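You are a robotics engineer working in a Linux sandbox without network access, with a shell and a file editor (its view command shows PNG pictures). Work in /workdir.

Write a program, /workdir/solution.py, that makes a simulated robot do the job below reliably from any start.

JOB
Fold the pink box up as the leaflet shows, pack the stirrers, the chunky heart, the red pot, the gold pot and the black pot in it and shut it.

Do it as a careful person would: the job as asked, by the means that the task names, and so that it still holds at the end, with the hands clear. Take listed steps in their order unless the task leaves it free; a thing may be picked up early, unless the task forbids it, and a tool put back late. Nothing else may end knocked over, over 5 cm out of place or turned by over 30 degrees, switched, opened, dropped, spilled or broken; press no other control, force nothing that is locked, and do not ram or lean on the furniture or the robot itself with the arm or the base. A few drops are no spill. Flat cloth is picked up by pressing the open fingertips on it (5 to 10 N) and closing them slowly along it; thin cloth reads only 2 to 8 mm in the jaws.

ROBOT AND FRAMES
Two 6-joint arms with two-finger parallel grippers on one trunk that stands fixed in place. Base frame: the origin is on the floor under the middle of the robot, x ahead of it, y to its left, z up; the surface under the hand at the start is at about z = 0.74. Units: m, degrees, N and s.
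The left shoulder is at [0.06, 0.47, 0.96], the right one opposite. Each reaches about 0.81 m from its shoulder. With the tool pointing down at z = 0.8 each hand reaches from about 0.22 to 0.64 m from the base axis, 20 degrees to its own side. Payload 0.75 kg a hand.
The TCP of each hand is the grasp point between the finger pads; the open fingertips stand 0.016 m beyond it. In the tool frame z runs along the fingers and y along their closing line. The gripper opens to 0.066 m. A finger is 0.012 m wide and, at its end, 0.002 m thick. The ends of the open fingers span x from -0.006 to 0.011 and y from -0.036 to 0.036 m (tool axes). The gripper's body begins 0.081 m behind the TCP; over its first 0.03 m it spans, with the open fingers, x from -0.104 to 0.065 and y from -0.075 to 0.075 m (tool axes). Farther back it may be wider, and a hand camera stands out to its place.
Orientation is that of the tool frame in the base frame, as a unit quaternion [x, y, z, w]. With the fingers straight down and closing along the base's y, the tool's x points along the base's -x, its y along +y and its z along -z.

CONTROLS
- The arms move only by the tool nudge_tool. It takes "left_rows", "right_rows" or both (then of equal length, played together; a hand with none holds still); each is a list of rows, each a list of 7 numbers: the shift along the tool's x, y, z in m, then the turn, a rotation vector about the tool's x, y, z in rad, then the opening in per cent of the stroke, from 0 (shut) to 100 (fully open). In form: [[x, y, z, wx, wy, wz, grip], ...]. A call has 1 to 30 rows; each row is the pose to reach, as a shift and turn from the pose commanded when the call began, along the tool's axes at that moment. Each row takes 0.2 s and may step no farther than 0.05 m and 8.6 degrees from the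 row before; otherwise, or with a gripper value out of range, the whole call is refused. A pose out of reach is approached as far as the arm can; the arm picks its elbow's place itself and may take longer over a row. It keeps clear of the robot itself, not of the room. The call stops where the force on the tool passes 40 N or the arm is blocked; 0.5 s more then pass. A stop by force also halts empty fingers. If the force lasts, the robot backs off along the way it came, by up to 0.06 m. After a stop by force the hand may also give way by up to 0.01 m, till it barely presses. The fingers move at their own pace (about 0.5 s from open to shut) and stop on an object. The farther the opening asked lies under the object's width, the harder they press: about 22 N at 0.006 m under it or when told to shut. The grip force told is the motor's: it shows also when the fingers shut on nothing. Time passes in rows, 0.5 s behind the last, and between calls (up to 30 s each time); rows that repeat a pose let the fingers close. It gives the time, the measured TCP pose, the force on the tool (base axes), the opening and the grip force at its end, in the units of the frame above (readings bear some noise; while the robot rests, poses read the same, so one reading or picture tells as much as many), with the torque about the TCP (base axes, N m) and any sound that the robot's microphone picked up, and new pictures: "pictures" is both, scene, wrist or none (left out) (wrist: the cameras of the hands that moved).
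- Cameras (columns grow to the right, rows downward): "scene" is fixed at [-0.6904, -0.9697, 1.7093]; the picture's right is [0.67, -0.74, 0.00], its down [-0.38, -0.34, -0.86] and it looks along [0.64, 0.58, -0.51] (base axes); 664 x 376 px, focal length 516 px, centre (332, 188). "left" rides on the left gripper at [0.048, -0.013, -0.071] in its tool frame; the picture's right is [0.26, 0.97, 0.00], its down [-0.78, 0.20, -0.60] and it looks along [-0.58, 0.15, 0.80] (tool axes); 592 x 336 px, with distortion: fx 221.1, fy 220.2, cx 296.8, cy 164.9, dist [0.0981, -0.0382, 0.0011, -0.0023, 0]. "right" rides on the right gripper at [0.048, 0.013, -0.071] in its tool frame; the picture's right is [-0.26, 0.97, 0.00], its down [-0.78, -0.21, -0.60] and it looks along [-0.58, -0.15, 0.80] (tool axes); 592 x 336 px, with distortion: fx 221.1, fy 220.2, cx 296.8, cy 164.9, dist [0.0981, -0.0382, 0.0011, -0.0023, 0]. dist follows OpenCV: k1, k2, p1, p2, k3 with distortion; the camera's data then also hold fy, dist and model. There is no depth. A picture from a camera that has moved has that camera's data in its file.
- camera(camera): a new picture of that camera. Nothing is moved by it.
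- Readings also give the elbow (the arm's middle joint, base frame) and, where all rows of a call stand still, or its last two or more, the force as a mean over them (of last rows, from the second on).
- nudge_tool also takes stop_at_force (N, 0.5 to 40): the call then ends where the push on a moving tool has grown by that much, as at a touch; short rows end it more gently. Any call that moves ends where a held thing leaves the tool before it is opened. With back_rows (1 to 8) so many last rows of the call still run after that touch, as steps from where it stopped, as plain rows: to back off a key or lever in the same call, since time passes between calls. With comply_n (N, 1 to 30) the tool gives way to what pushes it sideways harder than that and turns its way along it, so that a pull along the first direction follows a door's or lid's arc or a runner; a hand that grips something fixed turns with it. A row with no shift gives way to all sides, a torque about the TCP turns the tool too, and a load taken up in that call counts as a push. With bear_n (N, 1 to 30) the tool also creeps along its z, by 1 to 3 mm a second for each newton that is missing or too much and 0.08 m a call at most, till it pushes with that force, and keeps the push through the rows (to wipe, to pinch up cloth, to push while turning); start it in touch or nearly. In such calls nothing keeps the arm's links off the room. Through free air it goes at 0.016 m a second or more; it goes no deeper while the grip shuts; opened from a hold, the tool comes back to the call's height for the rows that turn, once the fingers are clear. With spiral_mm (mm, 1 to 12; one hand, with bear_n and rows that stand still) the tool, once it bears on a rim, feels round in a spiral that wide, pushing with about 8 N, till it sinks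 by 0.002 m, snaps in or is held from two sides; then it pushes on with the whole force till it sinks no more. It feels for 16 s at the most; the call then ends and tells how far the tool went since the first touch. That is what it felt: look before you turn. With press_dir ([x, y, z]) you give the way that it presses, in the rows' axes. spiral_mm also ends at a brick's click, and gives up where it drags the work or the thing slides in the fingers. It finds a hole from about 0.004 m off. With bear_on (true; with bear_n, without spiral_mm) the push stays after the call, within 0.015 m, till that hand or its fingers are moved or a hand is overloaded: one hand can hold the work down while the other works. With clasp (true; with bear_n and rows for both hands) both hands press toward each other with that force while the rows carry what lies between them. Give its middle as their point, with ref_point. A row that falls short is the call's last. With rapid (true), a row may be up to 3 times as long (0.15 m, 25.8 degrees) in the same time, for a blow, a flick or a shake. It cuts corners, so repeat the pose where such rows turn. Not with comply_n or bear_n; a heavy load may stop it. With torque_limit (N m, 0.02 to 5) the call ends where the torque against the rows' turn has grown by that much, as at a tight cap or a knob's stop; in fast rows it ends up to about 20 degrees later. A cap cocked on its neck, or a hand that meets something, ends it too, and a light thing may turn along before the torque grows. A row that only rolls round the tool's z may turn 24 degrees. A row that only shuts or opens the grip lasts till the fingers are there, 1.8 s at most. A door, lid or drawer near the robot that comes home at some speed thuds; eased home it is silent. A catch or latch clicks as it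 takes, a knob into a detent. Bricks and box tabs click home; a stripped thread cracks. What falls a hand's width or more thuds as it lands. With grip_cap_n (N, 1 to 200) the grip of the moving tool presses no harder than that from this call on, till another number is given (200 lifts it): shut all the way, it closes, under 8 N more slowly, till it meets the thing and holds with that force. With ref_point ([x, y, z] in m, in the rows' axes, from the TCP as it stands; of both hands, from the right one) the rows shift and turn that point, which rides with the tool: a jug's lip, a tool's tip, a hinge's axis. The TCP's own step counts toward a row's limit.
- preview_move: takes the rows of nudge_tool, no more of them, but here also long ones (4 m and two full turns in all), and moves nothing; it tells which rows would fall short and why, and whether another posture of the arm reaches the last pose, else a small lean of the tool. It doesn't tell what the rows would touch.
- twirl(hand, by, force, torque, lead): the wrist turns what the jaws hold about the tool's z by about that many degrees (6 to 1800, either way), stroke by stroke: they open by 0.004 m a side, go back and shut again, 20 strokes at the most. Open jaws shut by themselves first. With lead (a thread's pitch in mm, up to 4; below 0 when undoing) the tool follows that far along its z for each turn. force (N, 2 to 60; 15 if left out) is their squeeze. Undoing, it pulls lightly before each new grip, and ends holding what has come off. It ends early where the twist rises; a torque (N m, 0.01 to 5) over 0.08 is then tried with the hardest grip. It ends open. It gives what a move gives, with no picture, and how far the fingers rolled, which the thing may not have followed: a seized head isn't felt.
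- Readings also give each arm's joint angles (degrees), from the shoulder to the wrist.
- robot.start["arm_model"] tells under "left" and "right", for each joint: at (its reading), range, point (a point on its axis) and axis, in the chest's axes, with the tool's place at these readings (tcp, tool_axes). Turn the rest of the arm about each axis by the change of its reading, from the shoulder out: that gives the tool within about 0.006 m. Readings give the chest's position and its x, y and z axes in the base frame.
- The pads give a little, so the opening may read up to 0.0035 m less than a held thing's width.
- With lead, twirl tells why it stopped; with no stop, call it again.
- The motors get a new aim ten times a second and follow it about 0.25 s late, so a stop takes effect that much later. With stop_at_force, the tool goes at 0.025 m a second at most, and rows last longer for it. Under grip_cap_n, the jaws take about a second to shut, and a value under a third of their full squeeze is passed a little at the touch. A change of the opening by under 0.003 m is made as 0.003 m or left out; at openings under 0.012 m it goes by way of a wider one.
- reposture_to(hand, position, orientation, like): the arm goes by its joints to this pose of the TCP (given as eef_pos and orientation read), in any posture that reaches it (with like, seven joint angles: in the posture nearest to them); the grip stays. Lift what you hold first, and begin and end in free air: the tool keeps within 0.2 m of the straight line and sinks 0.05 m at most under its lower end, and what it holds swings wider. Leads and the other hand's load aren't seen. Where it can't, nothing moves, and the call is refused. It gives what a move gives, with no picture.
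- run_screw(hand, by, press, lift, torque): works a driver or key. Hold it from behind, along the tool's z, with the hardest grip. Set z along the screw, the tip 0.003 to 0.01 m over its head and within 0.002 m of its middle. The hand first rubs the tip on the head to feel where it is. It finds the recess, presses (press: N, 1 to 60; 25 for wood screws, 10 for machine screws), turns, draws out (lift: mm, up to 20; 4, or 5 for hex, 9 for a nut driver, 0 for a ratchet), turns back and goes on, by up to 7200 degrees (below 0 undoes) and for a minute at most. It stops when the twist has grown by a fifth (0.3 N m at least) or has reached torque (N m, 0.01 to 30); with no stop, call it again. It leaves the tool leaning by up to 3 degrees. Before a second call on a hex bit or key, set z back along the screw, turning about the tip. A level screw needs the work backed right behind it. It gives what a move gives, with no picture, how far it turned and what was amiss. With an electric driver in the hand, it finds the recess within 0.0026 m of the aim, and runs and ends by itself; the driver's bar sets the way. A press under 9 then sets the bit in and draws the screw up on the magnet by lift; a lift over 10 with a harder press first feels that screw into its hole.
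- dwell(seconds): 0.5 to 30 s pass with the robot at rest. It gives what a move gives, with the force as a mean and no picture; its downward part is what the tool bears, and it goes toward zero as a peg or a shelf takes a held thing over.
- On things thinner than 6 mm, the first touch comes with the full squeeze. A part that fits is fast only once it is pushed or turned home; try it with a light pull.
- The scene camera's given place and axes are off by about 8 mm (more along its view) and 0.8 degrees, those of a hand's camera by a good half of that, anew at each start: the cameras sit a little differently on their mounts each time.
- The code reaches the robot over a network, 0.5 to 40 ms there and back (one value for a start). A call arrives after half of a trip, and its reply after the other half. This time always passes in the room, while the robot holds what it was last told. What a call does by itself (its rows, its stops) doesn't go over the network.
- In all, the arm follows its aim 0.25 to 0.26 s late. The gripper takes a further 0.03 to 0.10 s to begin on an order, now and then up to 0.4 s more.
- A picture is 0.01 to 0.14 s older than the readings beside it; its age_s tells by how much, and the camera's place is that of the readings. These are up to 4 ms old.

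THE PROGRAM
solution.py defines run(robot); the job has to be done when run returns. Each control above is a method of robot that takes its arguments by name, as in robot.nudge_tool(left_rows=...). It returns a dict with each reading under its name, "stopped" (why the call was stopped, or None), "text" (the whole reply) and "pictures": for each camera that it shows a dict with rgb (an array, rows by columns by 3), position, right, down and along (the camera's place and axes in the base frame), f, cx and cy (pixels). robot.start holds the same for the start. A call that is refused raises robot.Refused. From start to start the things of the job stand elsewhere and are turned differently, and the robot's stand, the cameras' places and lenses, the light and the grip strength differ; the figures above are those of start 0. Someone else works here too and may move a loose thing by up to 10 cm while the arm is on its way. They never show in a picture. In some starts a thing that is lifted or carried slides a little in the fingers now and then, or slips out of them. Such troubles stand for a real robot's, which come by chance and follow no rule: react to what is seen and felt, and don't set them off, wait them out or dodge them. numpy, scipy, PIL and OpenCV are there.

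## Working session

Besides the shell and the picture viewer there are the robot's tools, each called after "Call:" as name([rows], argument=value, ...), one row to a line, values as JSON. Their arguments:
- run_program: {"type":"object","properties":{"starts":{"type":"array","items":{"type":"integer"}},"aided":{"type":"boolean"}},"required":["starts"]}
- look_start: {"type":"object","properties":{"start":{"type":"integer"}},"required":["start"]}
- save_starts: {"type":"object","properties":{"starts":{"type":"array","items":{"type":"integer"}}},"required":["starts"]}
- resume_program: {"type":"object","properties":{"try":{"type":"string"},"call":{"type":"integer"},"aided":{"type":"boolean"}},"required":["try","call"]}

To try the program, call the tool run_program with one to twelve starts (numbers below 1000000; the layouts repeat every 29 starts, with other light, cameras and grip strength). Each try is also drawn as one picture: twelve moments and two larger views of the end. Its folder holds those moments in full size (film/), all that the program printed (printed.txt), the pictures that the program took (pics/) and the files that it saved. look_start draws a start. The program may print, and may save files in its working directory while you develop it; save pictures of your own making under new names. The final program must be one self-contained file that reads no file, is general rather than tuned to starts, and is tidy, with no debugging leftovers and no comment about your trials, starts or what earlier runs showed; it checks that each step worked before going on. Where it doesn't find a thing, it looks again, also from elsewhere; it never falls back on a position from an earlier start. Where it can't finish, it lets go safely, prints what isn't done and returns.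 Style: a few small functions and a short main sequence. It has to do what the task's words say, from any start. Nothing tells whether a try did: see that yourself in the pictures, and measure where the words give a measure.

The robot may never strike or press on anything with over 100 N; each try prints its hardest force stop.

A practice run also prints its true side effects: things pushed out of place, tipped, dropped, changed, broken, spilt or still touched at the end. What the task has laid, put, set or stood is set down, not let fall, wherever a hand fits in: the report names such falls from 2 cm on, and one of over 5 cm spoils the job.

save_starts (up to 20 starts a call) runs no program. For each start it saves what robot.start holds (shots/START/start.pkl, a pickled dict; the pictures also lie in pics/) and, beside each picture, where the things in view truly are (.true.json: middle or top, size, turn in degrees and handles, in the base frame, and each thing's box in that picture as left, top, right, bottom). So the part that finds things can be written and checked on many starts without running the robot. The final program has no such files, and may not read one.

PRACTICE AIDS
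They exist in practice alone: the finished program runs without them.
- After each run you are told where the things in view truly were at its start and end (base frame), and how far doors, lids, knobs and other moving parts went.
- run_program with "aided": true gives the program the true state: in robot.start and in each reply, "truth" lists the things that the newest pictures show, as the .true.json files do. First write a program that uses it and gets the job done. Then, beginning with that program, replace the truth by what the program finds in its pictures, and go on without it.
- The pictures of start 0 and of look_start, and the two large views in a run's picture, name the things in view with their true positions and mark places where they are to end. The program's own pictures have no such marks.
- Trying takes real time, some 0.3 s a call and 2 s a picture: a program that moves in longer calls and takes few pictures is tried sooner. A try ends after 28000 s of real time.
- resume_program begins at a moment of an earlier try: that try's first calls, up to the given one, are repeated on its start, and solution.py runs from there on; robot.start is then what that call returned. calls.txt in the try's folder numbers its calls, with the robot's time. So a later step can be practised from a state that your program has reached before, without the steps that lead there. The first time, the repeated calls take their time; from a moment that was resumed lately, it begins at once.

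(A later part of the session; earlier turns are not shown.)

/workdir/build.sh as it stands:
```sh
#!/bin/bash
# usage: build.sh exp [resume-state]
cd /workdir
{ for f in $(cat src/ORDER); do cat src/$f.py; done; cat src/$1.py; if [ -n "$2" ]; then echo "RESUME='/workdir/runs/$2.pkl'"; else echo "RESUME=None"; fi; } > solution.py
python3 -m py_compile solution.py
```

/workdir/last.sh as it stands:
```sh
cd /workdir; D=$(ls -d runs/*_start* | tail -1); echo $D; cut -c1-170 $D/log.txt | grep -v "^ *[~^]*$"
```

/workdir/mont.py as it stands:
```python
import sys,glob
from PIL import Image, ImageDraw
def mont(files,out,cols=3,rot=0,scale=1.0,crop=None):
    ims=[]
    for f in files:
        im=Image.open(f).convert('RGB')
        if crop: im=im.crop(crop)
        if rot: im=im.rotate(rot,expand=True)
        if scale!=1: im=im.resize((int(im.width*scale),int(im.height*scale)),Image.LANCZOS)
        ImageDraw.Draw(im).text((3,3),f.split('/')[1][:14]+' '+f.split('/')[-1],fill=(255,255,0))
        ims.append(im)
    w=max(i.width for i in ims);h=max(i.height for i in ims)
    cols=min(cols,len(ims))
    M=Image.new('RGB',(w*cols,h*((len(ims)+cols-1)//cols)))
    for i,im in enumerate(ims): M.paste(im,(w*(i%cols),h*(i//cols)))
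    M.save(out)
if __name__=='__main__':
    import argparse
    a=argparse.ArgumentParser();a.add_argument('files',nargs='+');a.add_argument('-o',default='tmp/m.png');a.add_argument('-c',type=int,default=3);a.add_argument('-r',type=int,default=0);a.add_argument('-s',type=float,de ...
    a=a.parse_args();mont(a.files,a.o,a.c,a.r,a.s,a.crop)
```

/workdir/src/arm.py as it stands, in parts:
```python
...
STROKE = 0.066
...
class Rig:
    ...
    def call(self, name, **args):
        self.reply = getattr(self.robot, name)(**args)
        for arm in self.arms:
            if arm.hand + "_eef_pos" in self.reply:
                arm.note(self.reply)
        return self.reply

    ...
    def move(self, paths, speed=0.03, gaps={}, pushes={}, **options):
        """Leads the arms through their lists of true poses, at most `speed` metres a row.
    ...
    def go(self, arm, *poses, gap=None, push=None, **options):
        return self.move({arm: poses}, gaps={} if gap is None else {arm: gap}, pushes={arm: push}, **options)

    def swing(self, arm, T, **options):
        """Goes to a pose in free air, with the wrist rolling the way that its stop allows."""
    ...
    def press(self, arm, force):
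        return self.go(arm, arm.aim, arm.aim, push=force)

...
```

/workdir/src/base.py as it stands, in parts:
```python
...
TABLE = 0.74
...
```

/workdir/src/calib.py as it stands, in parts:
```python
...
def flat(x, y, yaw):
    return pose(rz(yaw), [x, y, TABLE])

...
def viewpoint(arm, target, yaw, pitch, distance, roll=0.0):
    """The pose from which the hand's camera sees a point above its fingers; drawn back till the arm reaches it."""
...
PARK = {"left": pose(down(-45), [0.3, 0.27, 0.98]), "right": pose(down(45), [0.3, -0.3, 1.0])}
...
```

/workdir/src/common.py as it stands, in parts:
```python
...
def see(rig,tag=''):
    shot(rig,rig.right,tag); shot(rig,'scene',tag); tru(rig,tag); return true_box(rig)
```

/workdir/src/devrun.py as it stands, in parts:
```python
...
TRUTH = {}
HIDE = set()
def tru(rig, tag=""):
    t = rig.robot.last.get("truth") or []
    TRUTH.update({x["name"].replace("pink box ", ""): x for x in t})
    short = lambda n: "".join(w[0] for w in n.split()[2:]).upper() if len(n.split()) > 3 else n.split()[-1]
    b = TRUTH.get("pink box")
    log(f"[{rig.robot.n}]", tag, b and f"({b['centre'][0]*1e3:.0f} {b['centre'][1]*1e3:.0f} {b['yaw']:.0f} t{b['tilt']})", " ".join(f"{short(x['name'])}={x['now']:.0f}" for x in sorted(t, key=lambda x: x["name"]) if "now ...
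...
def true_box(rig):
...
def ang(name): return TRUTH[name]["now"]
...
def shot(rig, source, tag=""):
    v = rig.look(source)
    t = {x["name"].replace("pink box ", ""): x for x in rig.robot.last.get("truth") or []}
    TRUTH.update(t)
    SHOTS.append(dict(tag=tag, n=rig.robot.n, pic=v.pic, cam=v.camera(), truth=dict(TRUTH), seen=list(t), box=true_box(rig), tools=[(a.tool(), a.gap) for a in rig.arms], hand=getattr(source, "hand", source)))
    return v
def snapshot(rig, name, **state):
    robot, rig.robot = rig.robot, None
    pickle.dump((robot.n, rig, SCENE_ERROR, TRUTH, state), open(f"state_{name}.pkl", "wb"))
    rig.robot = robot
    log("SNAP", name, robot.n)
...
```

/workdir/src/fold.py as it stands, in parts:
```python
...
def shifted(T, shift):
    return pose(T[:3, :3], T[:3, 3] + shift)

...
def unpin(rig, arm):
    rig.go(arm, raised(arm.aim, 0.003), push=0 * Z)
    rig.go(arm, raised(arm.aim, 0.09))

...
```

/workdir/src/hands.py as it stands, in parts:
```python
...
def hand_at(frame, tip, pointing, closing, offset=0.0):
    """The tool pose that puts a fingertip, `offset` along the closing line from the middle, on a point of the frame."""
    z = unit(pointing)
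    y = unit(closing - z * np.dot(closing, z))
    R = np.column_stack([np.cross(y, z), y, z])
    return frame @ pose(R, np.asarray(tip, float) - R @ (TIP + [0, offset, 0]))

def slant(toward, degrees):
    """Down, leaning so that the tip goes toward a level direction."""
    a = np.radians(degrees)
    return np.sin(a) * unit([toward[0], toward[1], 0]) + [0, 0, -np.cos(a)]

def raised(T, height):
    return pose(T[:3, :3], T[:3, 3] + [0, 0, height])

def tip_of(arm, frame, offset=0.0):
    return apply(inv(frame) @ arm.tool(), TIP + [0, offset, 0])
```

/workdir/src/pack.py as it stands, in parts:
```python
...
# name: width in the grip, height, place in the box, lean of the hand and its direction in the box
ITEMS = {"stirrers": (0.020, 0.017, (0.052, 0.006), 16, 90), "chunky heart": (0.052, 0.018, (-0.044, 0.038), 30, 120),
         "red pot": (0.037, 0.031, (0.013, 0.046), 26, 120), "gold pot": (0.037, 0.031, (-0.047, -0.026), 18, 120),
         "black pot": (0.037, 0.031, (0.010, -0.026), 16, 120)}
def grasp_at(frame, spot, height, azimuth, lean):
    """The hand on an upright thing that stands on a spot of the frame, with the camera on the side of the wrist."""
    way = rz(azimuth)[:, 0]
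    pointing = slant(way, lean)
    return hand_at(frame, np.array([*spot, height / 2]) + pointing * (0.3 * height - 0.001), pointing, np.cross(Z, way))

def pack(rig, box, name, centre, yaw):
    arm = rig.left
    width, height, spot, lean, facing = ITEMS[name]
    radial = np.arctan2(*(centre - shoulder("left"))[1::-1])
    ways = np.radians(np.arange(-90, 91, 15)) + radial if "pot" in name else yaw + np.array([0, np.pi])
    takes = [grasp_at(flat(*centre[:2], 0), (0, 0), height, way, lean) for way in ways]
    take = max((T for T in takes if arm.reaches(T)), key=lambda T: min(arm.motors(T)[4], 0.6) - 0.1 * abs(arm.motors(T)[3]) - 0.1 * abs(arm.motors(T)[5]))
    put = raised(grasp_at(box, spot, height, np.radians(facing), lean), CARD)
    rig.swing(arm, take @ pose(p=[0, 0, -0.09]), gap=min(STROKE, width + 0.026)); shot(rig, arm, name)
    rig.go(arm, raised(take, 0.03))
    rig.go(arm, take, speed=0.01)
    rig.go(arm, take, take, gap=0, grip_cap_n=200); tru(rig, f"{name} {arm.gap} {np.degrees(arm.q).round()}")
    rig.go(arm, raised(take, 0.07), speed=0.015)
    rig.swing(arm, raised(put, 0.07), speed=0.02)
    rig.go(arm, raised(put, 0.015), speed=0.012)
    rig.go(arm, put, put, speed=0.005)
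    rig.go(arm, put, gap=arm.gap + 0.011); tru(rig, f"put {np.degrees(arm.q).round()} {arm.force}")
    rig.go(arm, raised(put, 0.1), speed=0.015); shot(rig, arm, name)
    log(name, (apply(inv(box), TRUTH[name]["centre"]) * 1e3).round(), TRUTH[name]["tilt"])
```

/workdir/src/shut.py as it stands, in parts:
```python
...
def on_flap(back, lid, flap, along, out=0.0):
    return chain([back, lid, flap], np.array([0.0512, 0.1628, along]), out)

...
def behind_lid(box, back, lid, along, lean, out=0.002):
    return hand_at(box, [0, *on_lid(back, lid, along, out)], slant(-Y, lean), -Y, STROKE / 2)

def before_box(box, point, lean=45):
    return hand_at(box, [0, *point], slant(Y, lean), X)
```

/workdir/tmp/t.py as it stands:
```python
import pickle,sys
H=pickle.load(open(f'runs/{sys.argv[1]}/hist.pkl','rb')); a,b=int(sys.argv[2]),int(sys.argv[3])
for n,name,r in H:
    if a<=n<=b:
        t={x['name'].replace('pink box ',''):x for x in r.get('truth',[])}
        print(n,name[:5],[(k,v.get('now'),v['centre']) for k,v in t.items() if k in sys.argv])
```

View /workdir/tmp/m.png

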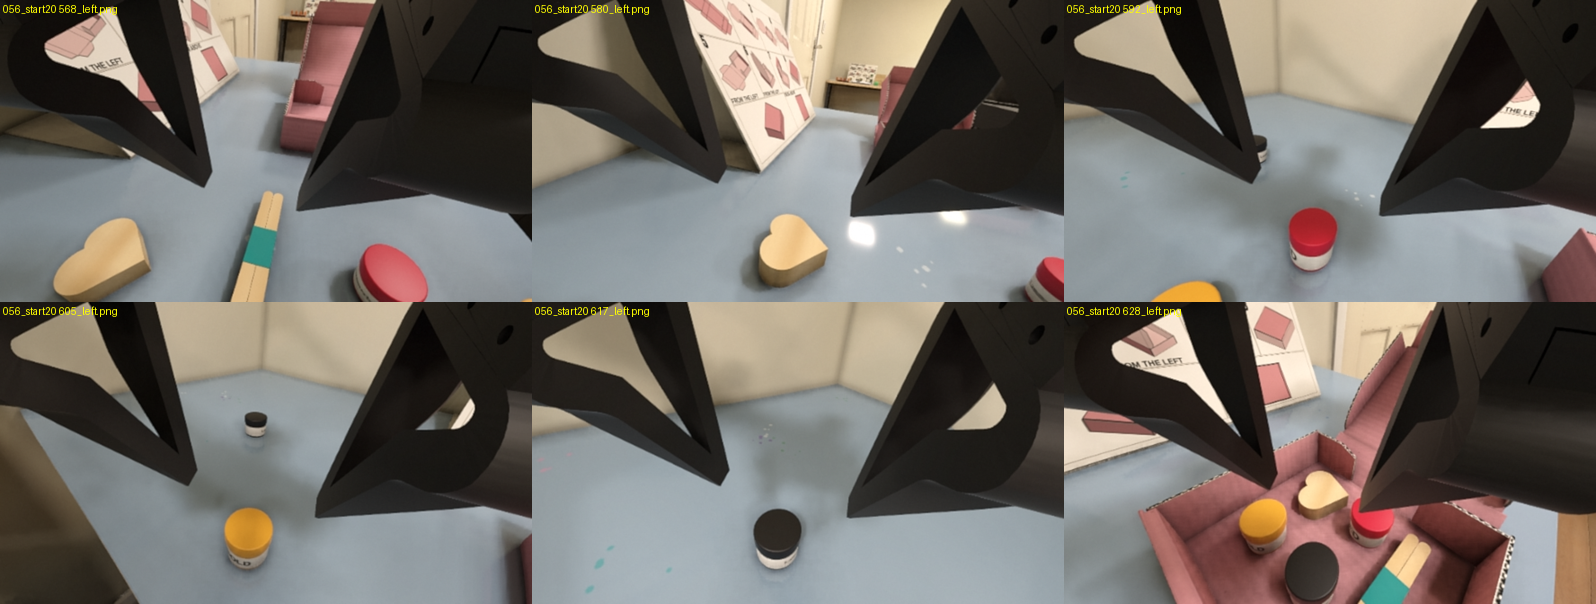

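```bash
cd /workdir && cat > src/e24.py <<'E'
def experiment(rig, box=None):
    L,R=rig.arms
    HIDE.update('LFE RFE LS RS FW IW WT LBE RBE'.split())
    b=ang('back wall')
    rig.swing(L,before_box(box,(-0.12,0.1)),gap=STROKE)
    rig.go(L,before_box(box,(-0.11,0.042))); rig.go(L,before_box(box,(-0.093,0.042)),speed=0.005)
    rig.go(R,hand_at(box,[0.03,0.3,0.22],slant(-Y,20),X))
    rig.swing(R,behind_lid(box,b,0,0.2,60,0.02),gap=STROKE)
    rig.go(R,behind_lid(box,b,0,0.15,60,0.02)); shot(rig,'scene'); tru(rig,'behind'); box=true_box(rig)
    snapshot(rig,'behind',box=box)
    for p in ((b,0,.15,60),(55,0,.14,58),(75,3,.13,52),(88,12,.125,50),(89,20,.113,48),(89,30,.1,47),(89,45,.066,40),(89,52,.058,37),(89,62,.06,35)):
        rig.go(R,behind_lid(box,*p),speed=0.005); shot(rig,L); tru(rig,f'{p} {R.force}')
    shot(rig,'scene')
    snapshot(rig,'half',box=box)
E
./build.sh e24 056_start20/state_packed
```

```text
(no output)
```

Call:
resume_program(try="056_start20", call=565, aided=true)

```text
start 20: the program ran to its end; ended at 1083 s after 26 calls; force stops 0; side effects: kit box front is still touched; kit box lid is still touched; picture: runs/057_start20/film.png
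truly, at the start (base frame, m): pink box middle [0.382, -0.135, 0.741], turned 173.0 degrees; stirrers middle [0.476, 0.175, 0.748], turned -93.0 degrees; pink box inside top [0.382, -0.137, 0.743], turned 173.0 degrees; chunky heart middle [0.579, 0.203, 0.749], turned -89.0 degrees; red pot middle [0.386, 0.18, 0.755], turned -136.0 degrees; gold pot middle [0.303, 0.199, 0.755], turned -81.0 degrees; black pot middle [0.461, 0.333, 0.755], turned 150.0 degrees; pink box right front ear middle [0.276, -0.008, 0.741], turned to -0.0 degrees (shut 90.0, open 0.0); pink box right side middle [0.261, -0.12, 0.741], turned to 0.0 degrees (shut 90.0, open 0.0); pink box front wall middle [0.397, -0.024, 0.741], turned to -0.0 degrees (shut 90.0, open 0.0); pink box wall top middle [0.4, 0.005, 0.741], turned to -0.0 degrees (shut 90.0, open 0.0); pink box inner wall middle [0.404, 0.033, 0.741], turned to -0.0 degrees (shut 90.0, open 0.0); pink box right back ear middle [0.247, -0.23, 0.741], turned to 0.0 degrees (shut 90.0, open 0.0); pink box back wall middle [0.368, -0.246, 0.741], turned to -0.0 degrees (shut 90.0, open 0.0); pink box left front ear middle [0.518, -0.039, 0.741], turned to -0.0 degrees (shut 90.0, open 0.0); pink box left side middle [0.504, -0.15, 0.741], turned to 0.0 degrees (shut 90.0, open 0.0)
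truly, at the end (base frame, m): pink box middle [0.396, -0.069, 0.741], turned 178.0 degrees; stirrers middle [0.324, -0.06, 0.751], turned -100.0 degrees; chunky heart middle [0.58, 0.197, 0.749], turned -95.0 degrees; gold pot middle [0.425, -0.049, 0.758], turned -170.0 degrees; black pot middle [0.368, -0.051, 0.758], turned 46.0 degrees; pink box front wall middle [0.398, 0.018, 0.767], turned to 89.4 degrees (shut 90.0, open 0.0); pink box wall top middle [0.398, 0.014, 0.793], turned to 89.3 degrees (shut 90.0, open 0.0); pink box back wall middle [0.393, -0.155, 0.767], turned to 90.5 degrees (shut 90.0, open 0.0); pink box lid middle [0.395, -0.087, 0.838], turned to 55.9 degrees (shut 90.0, open 0.0); pink box lid flap middle [0.398, 0.0, 0.875], turned to 54.5 degrees (shut 90.0, open 0.0); pink box right lid wing middle [0.304, -0.071, 0.823], turned to 91.2 degrees (shut 90.0, open 0.0); pink box left side middle [0.492, -0.072, 0.767], turned to 89.4 degrees (shut 90.0, open 0.0); pink box right side middle [0.299, -0.066, 0.767], turned to 89.4 degrees (shut 90.0, open 0.0); box leaflet middle [0.743, -0.122, 0.873], turned -92.0 degrees
truly, parts that move: pink box right front ear turns from 90 (shut) to 0 (open) degrees: -0 at the start, -0 to 89.6 on the way, 89.6 at the end; pink box right side turns from 90 (shut) to 0 (open) degrees: 0 at the start, 0 to 89.5 on the way, 89.4 at the end; pink box front wall turns from 90 (shut) to 0 (open) degrees: -0 at the start, -0 to 89.5 on the way, 89.4 at the end; pink box wall top turns from 90 (shut) to 0 (open) degrees: -0 at the start, -0 to 92.4 on the way, 89.3 at the end; pink box inner wall turns from 90 (shut) to 0 (open) degrees: -0 at the start, -0 to 89.9 on the way, 89.9 at the end; pink box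 right back ear turns from 90 (shut) to 0 (open) degrees: 0 at the start, 0 to 90 on the way, 90 at the end; pink box back wall turns from 90 (shut) to 0 (open) degrees: -0 at the start, -0 to 90.5 on the way, 90.5 at the end; pink box left front ear turns from 90 (shut) to 0 (open) degrees: -0 at the start, -0 to -0 on the way, -0 at the end
```

```bash
cd /workdir && bash last.sh; D=$(ls -d runs/*_start* | tail -1); python3 mont.py $(ls $D/pics/*left.png | sed -n '4p;7p;9p') -c 3 -r 180 -s 0.9
```

```text
runs/057_start20
[572] behind (396 -68 178 t0) LLW=97 LF=55 RLW=91
SNAP behind 572
[574] (36.0, 0, 0.15, 60) [-0.4 -1.6 -6.1] (396 -68 178 t0) LLW=97 LF=55 RLW=91
[576] (55, 0, 0.14, 58) [ 0.4 -2.4 -6.5] (396 -69 178 t0) LLW=97 LF=55 RLW=91
[578] (75, 3, 0.13, 52) [ 0.9 -1.  -6.4] (396 -69 178 t0) BW=74 LLW=97 lid=4 LF=55 RLW=91
[580] (88, 12, 0.125, 50) [-7.6 -5.5  0.5] (396 -69 178 t0) BW=90 LLW=97 lid=8 LF=55 RLW=91
[582] (89, 20, 0.113, 48) [-9.3 -5.5  2.7] (396 -69 178 t0) BW=90 LLW=97 lid=16 LF=55 RLW=91
[584] (89, 30, 0.1, 47) [-6.9 -5.   4.9] (396 -69 178 t0) BW=90 LLW=97 lid=26 LF=55 RLW=91
[586] (89, 45, 0.066, 40) [-8.4 -5.6  4.7] (396 -69 178 t0) BW=90 LLW=97 lid=40 RLW=91
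[588] (89, 52, 0.058, 37) [-6.5 -5.3  4.2] (396 -69 178 t0) BW=90 LLW=97 lid=45 RLW=91
[590] (89, 62, 0.06, 35) [-7.3 -5.7  4.4] (396 -69 178 t0) BW=90 LLW=97 lid=56 LF=54
SNAP half 591
real 22 cpu 1
```

View /workdir/tmp/m.png

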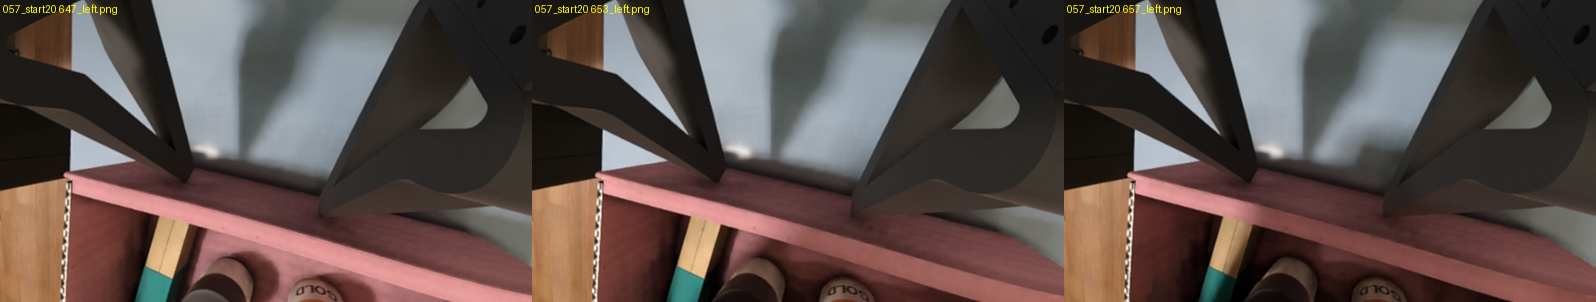

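```bash
cd /workdir && python3 tmp/t.py 057_start20 566 572 "pink box" "chunky heart" stirrers; tail -32 runs/057_start20/calls.txt | head -8 | cut -c1-200; python3 mont.py runs/057_start20/film/{00,01,02,03,04,11}* -c 3 -s 1.2 --crop 170 80 560 340
```

```text
566 nudge [('pink box', None, [0.395, -0.06, 0.741]), ('stirrers', None, [0.322, -0.053, 0.751]), ('chunky heart', None, [0.58, 0.197, 0.749])]
567 nudge [('pink box', None, [0.395, -0.06, 0.741]), ('stirrers', None, [0.322, -0.053, 0.751]), ('chunky heart', None, [0.58, 0.197, 0.749])]
568 nudge [('pink box', None, [0.396, -0.067, 0.741]), ('stirrers', None, [0.323, -0.058, 0.751]), ('chunky heart', None, [0.58, 0.197, 0.749])]
569 nudge [('pink box', None, [0.396, -0.067, 0.741]), ('stirrers', None, [0.323, -0.059, 0.751]), ('chunky heart', None, [0.58, 0.197, 0.749])]
570 nudge [('pink box', None, [0.396, -0.068, 0.741]), ('stirrers', None, [0.323, -0.059, 0.751]), ('chunky heart', None, [0.58, 0.197, 0.749])]
571 nudge [('pink box', None, [0.396, -0.068, 0.741]), ('stirrers', None, [0.323, -0.059, 0.751]), ('chunky heart', None, [0.58, 0.197, 0.749])]
572 camer [('pink box', None, [0.396, -0.068, 0.741]), ('stirrers', None, [0.323, -0.059, 0.751]), ('chunky heart', None, [0.58, 0.197, 0.749])]
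560 1044.9 s nudge_tool
561 1046.8 s nudge_tool
562 1046.8 s camera
563 1049.7 s nudge_tool
564 1049.7 s camera
565 1049.8 s camera
566 1055.1 s nudge_tool
567 1056.0 s nudge_tool
```

View /workdir/tmp/m.png

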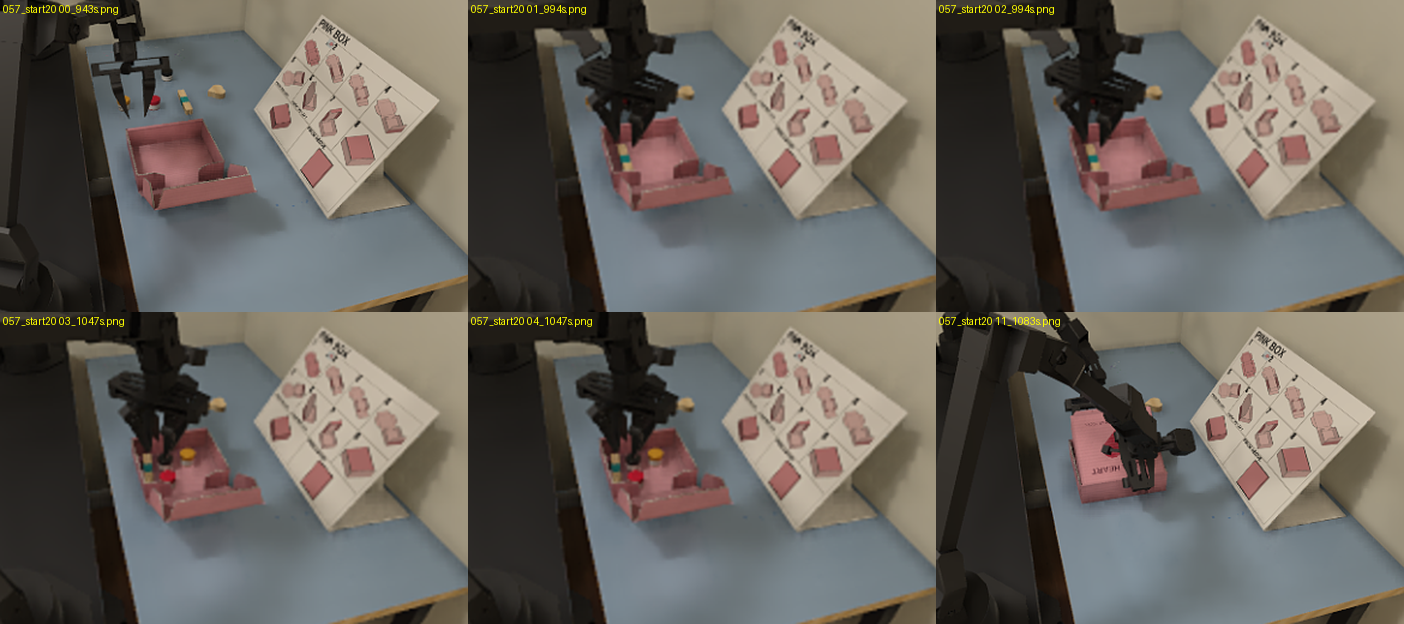

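```bash
cd /workdir && cat > src/e26.py <<'E'
def experiment(rig, box=None):
    L,R=rig.arms
    HIDE.update('LFE RFE LS RS FW IW WT LBE RBE'.split())
    box=see(rig,'resumed')
    rig.go(L,before_box(box,(-0.13,0.07)),before_box(box,(-0.14,0.11),60))
    rig.go(R,behind_lid(box,89,73,.06,31),speed=0.004); shot(rig,L); shot(rig,'scene'); tru(rig,f'{R.force}')
    box=true_box(rig); l,f0=ang('lid'),ang('lid flap')
    def at(l,f,d=0.027,more=0):
        return before_box(box,on_flap(90,l,f,d,0.0012+0.0049*abs(np.sin(np.radians(l+f-135)))+more),46)
    rig.go(L,at(l,f0,more=0.012))
    for f in (f0,70,85,102):
        rig.go(L,at(l,f),speed=0.004); shot(rig,L); tru(rig,f'f {f}')
    for l2,lean,d in ((74,29,0.027),(78,27,0.025),(82,26,0.017)):
        rig.move({L:[at(l2,101,d)],R:[behind_lid(box,89,l2+5,.06,lean)]},speed=0.003); shot(rig,L); tru(rig,f'l {l2} {L.force} {R.force}')
    rig.go(L,shifted(L.aim,box[:3,:3]@[0,-0.03,0.01])); shot(rig,L); tru(rig,'left off')
    rig.go(L,before_box(box,(-0.08,0.1),35),before_box(box,(-0.06,0.09),35))
    rig.go(L,before_box(box,(-0.063,0.056),35),speed=0.004); shot(rig,L); tru(rig,'pressed')
    rig.press(L,-10*Z); rig.call('dwell',seconds=9); tru(rig,'held')
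    rig.go(R,shifted(R.aim,box[:3,:3]@[0,0.006,0.006]),raised(R.aim,0.1)); rig.go(R,PARK['right'])
    unpin(rig,L); shot(rig,L); tru(rig,'free'); rig.go(L,PARK['left']); rig.call('dwell',seconds=20)
    box=see(rig,'shut')
E
./build.sh e26 057_start20/state_half
```

```text
(no output)
```

Call:
resume_program(try="057_start20", call=591, aided=true)

```text
start 20: the program ran to its end; ended at 1142 s after 37 calls; force stops 0; side effects: none; picture: runs/058_start20/film.png
truly, at the start (base frame, m): pink box middle [0.382, -0.135, 0.741], turned 173.0 degrees; stirrers middle [0.476, 0.175, 0.748], turned -93.0 degrees; pink box inside top [0.382, -0.137, 0.743], turned 173.0 degrees; chunky heart middle [0.579, 0.203, 0.749], turned -89.0 degrees; red pot middle [0.386, 0.18, 0.755], turned -136.0 degrees; gold pot middle [0.303, 0.199, 0.755], turned -81.0 degrees; black pot middle [0.461, 0.333, 0.755], turned 150.0 degrees; pink box right front ear middle [0.276, -0.008, 0.741], turned to -0.0 degrees (shut 90.0, open 0.0); pink box right side middle [0.261, -0.12, 0.741], turned to 0.0 degrees (shut 90.0, open 0.0); pink box front wall middle [0.397, -0.024, 0.741], turned to -0.0 degrees (shut 90.0, open 0.0); pink box wall top middle [0.4, 0.005, 0.741], turned to -0.0 degrees (shut 90.0, open 0.0); pink box inner wall middle [0.404, 0.033, 0.741], turned to -0.0 degrees (shut 90.0, open 0.0); pink box right back ear middle [0.247, -0.23, 0.741], turned to 0.0 degrees (shut 90.0, open 0.0); pink box back wall middle [0.368, -0.246, 0.741], turned to -0.0 degrees (shut 90.0, open 0.0); pink box left front ear middle [0.518, -0.039, 0.741], turned to -0.0 degrees (shut 90.0, open 0.0); pink box left side middle [0.504, -0.15, 0.741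], turned to 0.0 degrees (shut 90.0, open 0.0)
truly, at the end (base frame, m): pink box middle [0.397, -0.064, 0.741], turned 179.0 degrees; pink box lid flap middle [0.396, -0.133, 0.958], turned to -0.2 degrees (shut 90.0, open 0.0); pink box right lid wing middle [0.304, -0.139, 0.857], turned to 91.0 degrees (shut 90.0, open 0.0); pink box lid middle [0.395, -0.161, 0.859], turned to 55.9 degrees (shut 90.0, open 0.0); pink box right back ear middle [0.327, -0.147, 0.767], turned to 87.3 degrees (shut 90.0, open 0.0); pink box left lid wing middle [0.485, -0.143, 0.857], turned to 96.3 degrees (shut 90.0, open 0.0); pink box back wall middle [0.395, -0.167, 0.761], turned to 50.1 degrees (shut 90.0, open 0.0); pink box right side middle [0.3, -0.062, 0.767], turned to 89.4 degrees (shut 90.0, open 0.0); pink box inner wall middle [0.398, 0.016, 0.768], turned to 89.9 degrees (shut 90.0, open 0.0)
truly, parts that move: pink box right front ear turns from 90 (shut) to 0 (open) degrees: -0 at the start, -0 to -0 on the way, -0 at the end; pink box right side turns from 90 (shut) to 0 (open) degrees: 0 at the start, 0 to 89.4 on the way, 89.4 at the end; pink box front wall turns from 90 (shut) to 0 (open) degrees: -0 at the start, -0 to 89.6 on the way, 89.5 at the end; pink box wall top turns from 90 (shut) to 0 (open) degrees: -0 at the start, -0 to 92.3 on the way, 89.2 at the end; pink box inner wall turns from 90 (shut) to 0 (open) degrees: -0 at the start, -0 to 89.9 on the way, 89.9 at the end; pink box right back ear turns from 90 (shut) to 0 (open) degrees: 0 at the start, 0 to 90 on the way, 87.3 at the end; pink box back wall turns from 90 (shut) to 0 (open) degrees: -0 at the start, -0 to 90.5 on the way, 50.1 at the end; pink box left front ear turns from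 90 (shut) to 0 (open) degrees: -0 at the start, -0 to -0 on the way, -0 at the end
```

```bash
cd /workdir && bash last.sh; D=$(ls -d runs/*_start* | tail -1); python3 mont.py $(ls $D/pics/*left.png | sed -n '1p;2p;5p;8p;9p;11p') -c 3 -r 180 -s 0.9
```

```text
runs/058_start20
[593] resumed (396 -69 178 t0) BW=90 lid=56 LF=54 RLW=91
[597] [-6.8 -5.8  3.1] (396 -69 178 t0) BW=90 lid=66 LF=54 RLW=91
[600] f 54.5 (396 -69 178 t0) BW=90 lid=66 LF=64 RLW=91
[602] f 70 (396 -69 178 t0) BW=90 lid=69 LF=68 RLW=91
[604] f 85 (396 -69 178 t0) BW=89 lid=70 LF=76 RLW=91
[606] f 102 (396 -69 178 t0) BW=89 lid=73 LF=86 RLW=91
[608] l 74 [2.3 0.7 4.8] [-8.9 -9.5  5.4] (396 -69 178 t0) BW=86 lid=79 LF=88 RLW=91
[610] l 78 [2.  2.3 6.8] [-9.2 -8.7  8. ] (396 -69 178 t0) BW=90 lid=75 LF=92 RLW=91
[612] l 82 [ 1.8  3.6 10.1] [-11.4 -12.6  14.1] (396 -69 178 t0) BW=90 lid=74 LF=94 RLW=91
[614] left off (396 -69 178 t0) BW=90 lid=78 LF=55 RLW=91
[617] pressed (396 -69 178 t0) BW=88 LLW=97 lid=91 LF=2 RLW=91
[619] held (396 -69 178 t0) BW=88 LLW=97 lid=93 LF=-45 RLW=91
[624] free (396 -69 178 t0) BW=84 LLW=96 lid=69 LF=-5 RLW=91
[628] shut (397 -64 179 t0) BW=50 LLW=96 lid=56 RLW=91
real 31 cpu 1
```

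View /workdir/tmp/m.png

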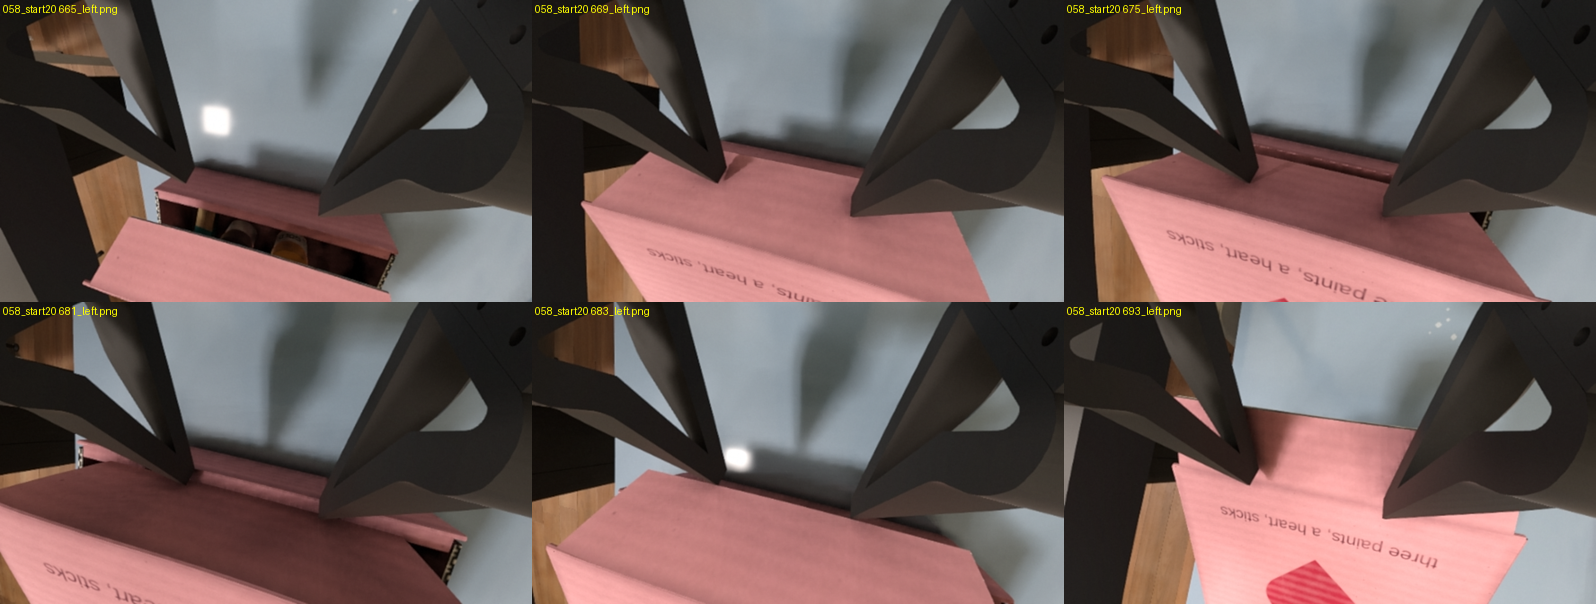

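```bash
cd /workdir && cat > src/e26.py <<'E'
def experiment(rig, box=None):
    L,R=rig.arms
    HIDE.update('LFE RFE LS RS FW IW WT LBE RBE LLW RLW'.split())
    box=see(rig,'resumed')
    def horn(y,z,lean=25): return hand_at(box,[0,y-0.002,z],slant(Y,lean),-Y)
    rig.go(L,before_box(box,(-0.13,0.07)),before_box(box,(-0.15,0.11),45),gap=0)
    rig.swing(L,horn(-0.13,0.08))
    rig.go(R,behind_lid(box,89,70,.06,32),speed=0.004); shot(rig,L); shot(rig,'scene'); tru(rig,f'{R.force}')
    box=true_box(rig)
    for y,z in ((-0.108,0.076),(-0.096,0.073),(-0.084,0.066),(-0.072,0.058)):
        rig.go(L,horn(y,z),speed=0.004); shot(rig,L); tru(rig,f'horn {tip_of(L,box)}')
    for l2,lean in ((77,30),(83,28),(90,26)):
        rig.go(R,behind_lid(box,89,l2,.06,lean),speed=0.003); shot(rig,L); tru(rig,f'l {l2} {L.force} {R.force}')
    rig.go(L,horn(-0.095,0.065)); shot(rig,L); tru(rig,'left off')
    if ang('lid flap')<80: return
    rig.go(L,horn(-0.095,0.095),horn(-0.06,0.09))
    rig.go(L,horn(-0.06,0.054),speed=0.004); shot(rig,L); tru(rig,'pressed')
    rig.press(L,-10*Z); rig.call('dwell',seconds=9); tru(rig,'held')
    rig.go(R,shifted(R.aim,box[:3,:3]@[0,0.006,0.006]),raised(R.aim,0.1)); rig.go(R,PARK['right'])
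    unpin(rig,L); shot(rig,L); tru(rig,'free'); rig.go(L,PARK['left']); rig.call('dwell',seconds=20)
    box=see(rig,'shut')
E
./build.sh e26 057_start20/state_half
```

```text
(no output)
```

Call:
resume_program(try="057_start20", call=591, aided=true)

```text
start 20: the program ran to its end; ended at 1100 s after 23 calls; force stops 1, the hardest at 40 N; side effects: kit box lid is still touched; kit box flap is still touched; picture: runs/059_start20/film.png
truly, at the start (base frame, m): pink box middle [0.382, -0.135, 0.741], turned 173.0 degrees; stirrers middle [0.476, 0.175, 0.748], turned -93.0 degrees; pink box inside top [0.382, -0.137, 0.743], turned 173.0 degrees; chunky heart middle [0.579, 0.203, 0.749], turned -89.0 degrees; red pot middle [0.386, 0.18, 0.755], turned -136.0 degrees; gold pot middle [0.303, 0.199, 0.755], turned -81.0 degrees; black pot middle [0.461, 0.333, 0.755], turned 150.0 degrees; pink box right front ear middle [0.276, -0.008, 0.741], turned to -0.0 degrees (shut 90.0, open 0.0); pink box right side middle [0.261, -0.12, 0.741], turned to 0.0 degrees (shut 90.0, open 0.0); pink box front wall middle [0.397, -0.024, 0.741], turned to -0.0 degrees (shut 90.0, open 0.0); pink box wall top middle [0.4, 0.005, 0.741], turned to -0.0 degrees (shut 90.0, open 0.0); pink box inner wall middle [0.404, 0.033, 0.741], turned to -0.0 degrees (shut 90.0, open 0.0); pink box right back ear middle [0.247, -0.23, 0.741], turned to 0.0 degrees (shut 90.0, open 0.0); pink box back wall middle [0.368, -0.246, 0.741], turned to -0.0 degrees (shut 90.0, open 0.0); pink box left front ear middle [0.518, -0.039, 0.741], turned to -0.0 degrees (shut 90.0, open 0.0); pink box left side middle [0.504, -0.15, 0.741], turned to 0.0 degrees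 (shut 90.0, open 0.0)
truly, at the end (base frame, m): chunky heart middle [0.58, 0.197, 0.749], turned -95.0 degrees; pink box lid flap middle [0.404, 0.013, 0.822], turned to 60.9 degrees (shut 90.0, open 0.0); pink box back wall middle [0.399, -0.159, 0.767], turned to 90.5 degrees (shut 90.0, open 0.0); pink box lid middle [0.401, -0.08, 0.815], turned to 73.8 degrees (shut 90.0, open 0.0); pink box right lid wing middle [0.31, -0.068, 0.796], turned to 91.2 degrees (shut 90.0, open 0.0); pink box right side middle [0.305, -0.069, 0.767], turned to 89.4 degrees (shut 90.0, open 0.0); box leaflet middle [0.743, -0.122, 0.873], turned -92.0 degrees
truly, parts that move: pink box right front ear turns from 90 (shut) to 0 (open) degrees: -0 at the start, -0 to -0 on the way, -0 at the end; pink box right side turns from 90 (shut) to 0 (open) degrees: 0 at the start, 0 to 89.4 on the way, 89.4 at the end; pink box front wall turns from 90 (shut) to 0 (open) degrees: -0 at the start, -0 to 90.5 on the way, 89.4 at the end; pink box wall top turns from 90 (shut) to 0 (open) degrees: -0 at the start, -0 to 89.3 on the way, 88.7 at the end; pink box inner wall turns from 90 (shut) to 0 (open) degrees: -0 at the start, -0 to -0 on the way, -0 at the end; pink box right back ear turns from 90 (shut) to 0 (open) degrees: 0 at the start, 0 to 0 on the way, 0 at the end; pink box back wall turns from 90 (shut) to 0 (open) degrees: -0 at the start, -0 to 90.6 on the way, 90.5 at the end; pink box left front ear turns from 90 (shut) to 0 (open) degrees: -0 at the start, -0 to -0 on the way, -0 at the end
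```

```bash
cd /workdir && bash last.sh; D=$(ls -d runs/*_start* | tail -1); python3 mont.py $(ls $D/pics/*left.png | sed -n '1p;3p;5p;7p;9p;11p') -c 3 -r 180 -s 0.9
```

```text
runs/059_start20
[593] resumed (396 -69 178 t0) BW=90 lid=56 LF=54
[598] [-6.5 -5.4  4.1] (396 -69 178 t0) BW=90 lid=63 LF=54
[600] horn [ 0.0041 -0.1145  0.0668] (396 -69 178 t0) BW=90 lid=63 LF=54
[602] horn [ 0.0041 -0.1032  0.0634] (396 -69 178 t0) BW=90 lid=63 LF=55
[604] horn [ 0.0031 -0.0959  0.0532] (396 -69 178 t0) BW=90 lid=63 LF=72
[606] horn [-0.0056 -0.0877  0.052 ] (399 -72 178 t0) BW=90 lid=64 LF=80
[608] l 77 [-7.1 15.1  7.7] [ -9.8 -10.5   9.4] (399 -72 178 t0) BW=90 lid=68 LF=84
[610] l 83 [-8.1 15.9  6.9] [-13.2 -17.9  18. ] (399 -72 178 t0) BW=91 lid=68 LF=84
STOP 611 stopped in row 3 (right hand): the force on the tool passed its limit at 40 N (the readings are from after the stop); the commanded pose is now the me
[612] l 90 [ 3.7 -2.8  1.3] [3.1 1.6 1.3] (399 -72 178 t0) BW=90 lid=74 LF=86
[614] left off (399 -72 178 t0) BW=90 lid=74 LF=61
real 13 cpu 1
```

View /workdir/tmp/m.png

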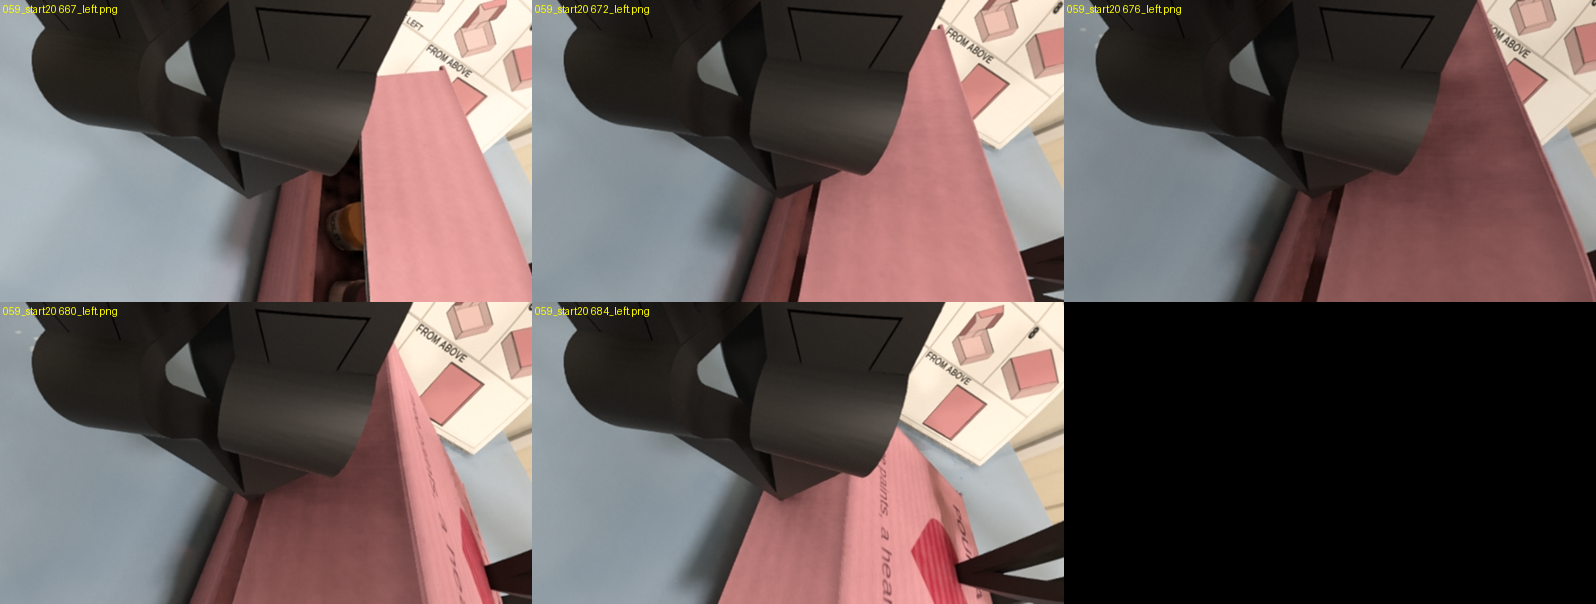

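```bash
cd /workdir && python3 - <<'E'
s=open('src/pack.py').read()
a=s.index('    radial ='); b=s.index('    take = max')
s=s[:a]+'''    takes = [grasp_at(flat(*centre[:2], yaw), spot, height, way, lean) for spot, way in grips(name)]
'''+s[b:]
s=s.replace('def pack(','''def grips(name):
    """Where a thing may be gripped, in its own frame, and the directions in which the hand then leans."""
    if name == "chunky heart":
        return [((s * 0.0056, 0.0032), np.radians(turn - s * 45)) for s in (1, -1) for turn in (0, 180)]
    return [((0, 0), way) for way in np.radians(np.arange(0, 360, 180 if name == "stirrers" else 15))]

def pack(''').replace('(0.052, 0.018, (-0.044','(0.047, 0.018, (-0.044')
open('src/pack.py','w').write(s)
E
cat > src/e26.py <<'E'
def shut(rig,box):
    L,R=rig.arms
    def horn(y,z,lean=25): return hand_at(box,[0,y-0.002,z],slant(Y,lean),-Y)
    b=ang('back wall')
    rig.swing(L,horn(-0.12,0.1,45),gap=0)
    rig.go(L,horn(-0.11,0.042,45)); rig.go(L,horn(-0.089,0.042,45),speed=0.005)
    rig.go(R,hand_at(box,[0.03,0.3,0.22],slant(-Y,20),X))
    rig.swing(R,behind_lid(box,b,0,0.2,60,0.02),gap=STROKE)
    rig.go(R,behind_lid(box,b,0,0.15,60,0.02)); shot(rig,'scene'); tru(rig,'behind'); box=true_box(rig)
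    for p in ((b,0,.15,60),(55,0,.14,58),(75,3,.13,52),(88,12,.125,50),(89,20,.113,48),(89,30,.1,47),(89,45,.066,40),(89,52,.058,37),(89,62,.06,35),(89,69,.06,32)):
        rig.go(R,behind_lid(box,*p),speed=0.005); tru(rig,f'{p} {R.force} {tip_of(R,box,0.033)}')
    rig.go(L,horn(-0.13,0.06,40),horn(-0.13,0.08)); shot(rig,L); shot(rig,'scene'); tru(rig,f'{R.force}')
    box=true_box(rig)
    for y,z in ((-0.108,0.076),(-0.096,0.073),(-0.084,0.067),(-0.072,0.06)):
        rig.go(L,horn(y,z),speed=0.004); shot(rig,L); tru(rig,f'horn {tip_of(L,box)}')
    for l2,lean in ((77,30),(83,28),(88,26)):
        rig.go(R,behind_lid(box,89,l2,.06,lean),speed=0.003); shot(rig,L); tru(rig,f'l {l2} {L.force} {R.force}')
    rig.go(L,horn(-0.095,0.065)); shot(rig,L); tru(rig,'left off')
    if ang('lid flap')<80: return
    rig.go(L,horn(-0.095,0.095),horn(-0.06,0.09))
    rig.go(L,horn(-0.06,0.054),speed=0.004); shot(rig,L); tru(rig,'pressed')
    rig.press(L,-10*Z); rig.call('dwell',seconds=9); tru(rig,'held')
    rig.go(R,shifted(R.aim,box[:3,:3]@[0,0.006,0.006]),raised(R.aim,0.1)); rig.go(R,PARK['right'])
    unpin(rig,L); shot(rig,L); tru(rig,'free'); rig.go(L,PARK['left']); rig.call('dwell',seconds=20)
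    box=see(rig,'shut')
def experiment(rig, box=None):
    L,R=rig.arms
    HIDE.update('LFE RFE LS RS FW IW WT LBE RBE LLW RLW'.split())
    L.unsure=R.unsure=True
    rig.go(R,raised(R.aim,0.05)); rig.swing(R,PARK['right'])
    rig.swing(L,viewpoint(L,np.array([0.45,0.24,TABLE]),-20,0,0.33),gap=STROKE); shot(rig,L,'items')
    for name in ITEMS:
        t=TRUTH[name]
        pack(rig,box,name,np.array(t['centre']),np.radians(t['yaw']))
        box=true_box(rig)
    snapshot(rig,'packed',box=box)
    shut(rig,box)
E
./build.sh e26 054_start20/state_back
```

```text
(no output)
```

Call:
resume_program(try="054_start20", call=498, aided=true)

```text
start 20: the program ran to its end; ended at 1135 s after 116 calls; force stops 0; side effects: none; picture: runs/060_start20/film.png
truly, at the start (base frame, m): pink box middle [0.382, -0.135, 0.741], turned 173.0 degrees; stirrers middle [0.476, 0.175, 0.748], turned -93.0 degrees; pink box inside top [0.382, -0.137, 0.743], turned 173.0 degrees; chunky heart middle [0.579, 0.203, 0.749], turned -89.0 degrees; red pot middle [0.386, 0.18, 0.755], turned -136.0 degrees; gold pot middle [0.303, 0.199, 0.755], turned -81.0 degrees; black pot middle [0.461, 0.333, 0.755], turned 150.0 degrees; pink box right front ear middle [0.276, -0.008, 0.741], turned to -0.0 degrees (shut 90.0, open 0.0); pink box right side middle [0.261, -0.12, 0.741], turned to 0.0 degrees (shut 90.0, open 0.0); pink box front wall middle [0.397, -0.024, 0.741], turned to -0.0 degrees (shut 90.0, open 0.0); pink box wall top middle [0.4, 0.005, 0.741], turned to -0.0 degrees (shut 90.0, open 0.0); pink box inner wall middle [0.404, 0.033, 0.741], turned to -0.0 degrees (shut 90.0, open 0.0); pink box right back ear middle [0.247, -0.23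, 0.741], turned to 0.0 degrees (shut 90.0, open 0.0); pink box back wall middle [0.368, -0.246, 0.741], turned to -0.0 degrees (shut 90.0, open 0.0); pink box left front ear middle [0.518, -0.039, 0.741], turned to -0.0 degrees (shut 90.0, open 0.0); pink box left side middle [0.504, -0.15, 0.741], turned to 0.0 degrees (shut 90.0, open 0.0)
truly, at the end (base frame, m): pink box middle [0.385, -0.065, 0.741], turned 179.0 degrees; pink box lid flap middle [0.384, -0.139, 0.958], turned to 18.5 degrees (shut 90.0, open 0.0); pink box right lid wing middle [0.292, -0.146, 0.859], turned to 91.1 degrees (shut 90.0, open 0.0); pink box lid middle [0.383, -0.167, 0.86], turned to 52.8 degrees (shut 90.0, open 0.0); pink box right back ear middle [0.315, -0.148, 0.767], turned to 87.3 degrees (shut 90.0, open 0.0); pink box back wall middle [0.383, -0.168, 0.761], turned to 49.5 degrees (shut 90.0, open 0.0); pink box right side middle [0.288, -0.063, 0.767], turned to 89.4 degrees (shut 90.0, open 0.0); pink box inner wall middle [0.386, 0.015, 0.767], turned to 89.1 degrees (shut 90.0, open 0.0)
truly, parts that move: pink box right front ear turns from 90 (shut) to 0 (open) degrees: -0 at the start, -0 to 89.6 on the way, 89.6 at the end; pink box right side turns from 90 (shut) to 0 (open) degrees: 0 at the start, 0 to 89.5 on the way, 89.4 at the end; pink box front wall turns from 90 (shut) to 0 (open) degrees: -0 at the start, -0 to 89.5 on the way, 89.4 at the end; pink box wall top turns from 90 (shut) to 0 (open) degrees: -0 at the start, -0 to 92.4 on the way, 90.1 at the end; pink box inner wall turns from 90 (shut) to 0 (open) degrees: -0 at the start, -0 to 89.1 on the way, 89.1 at the end; pink box right back ear turns from 90 (shut) to 0 (open) degrees: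 0 at the start, 0 to 90.1 on the way, 87.3 at the end; pink box back wall turns from 90 (shut) to 0 (open) degrees: -0 at the start, -0 to 90.5 on the way, 49.5 at the end; pink box left front ear turns from 90 (shut) to 0 (open) degrees: -0 at the start, -0 to -0 on the way, -0 at the end
```

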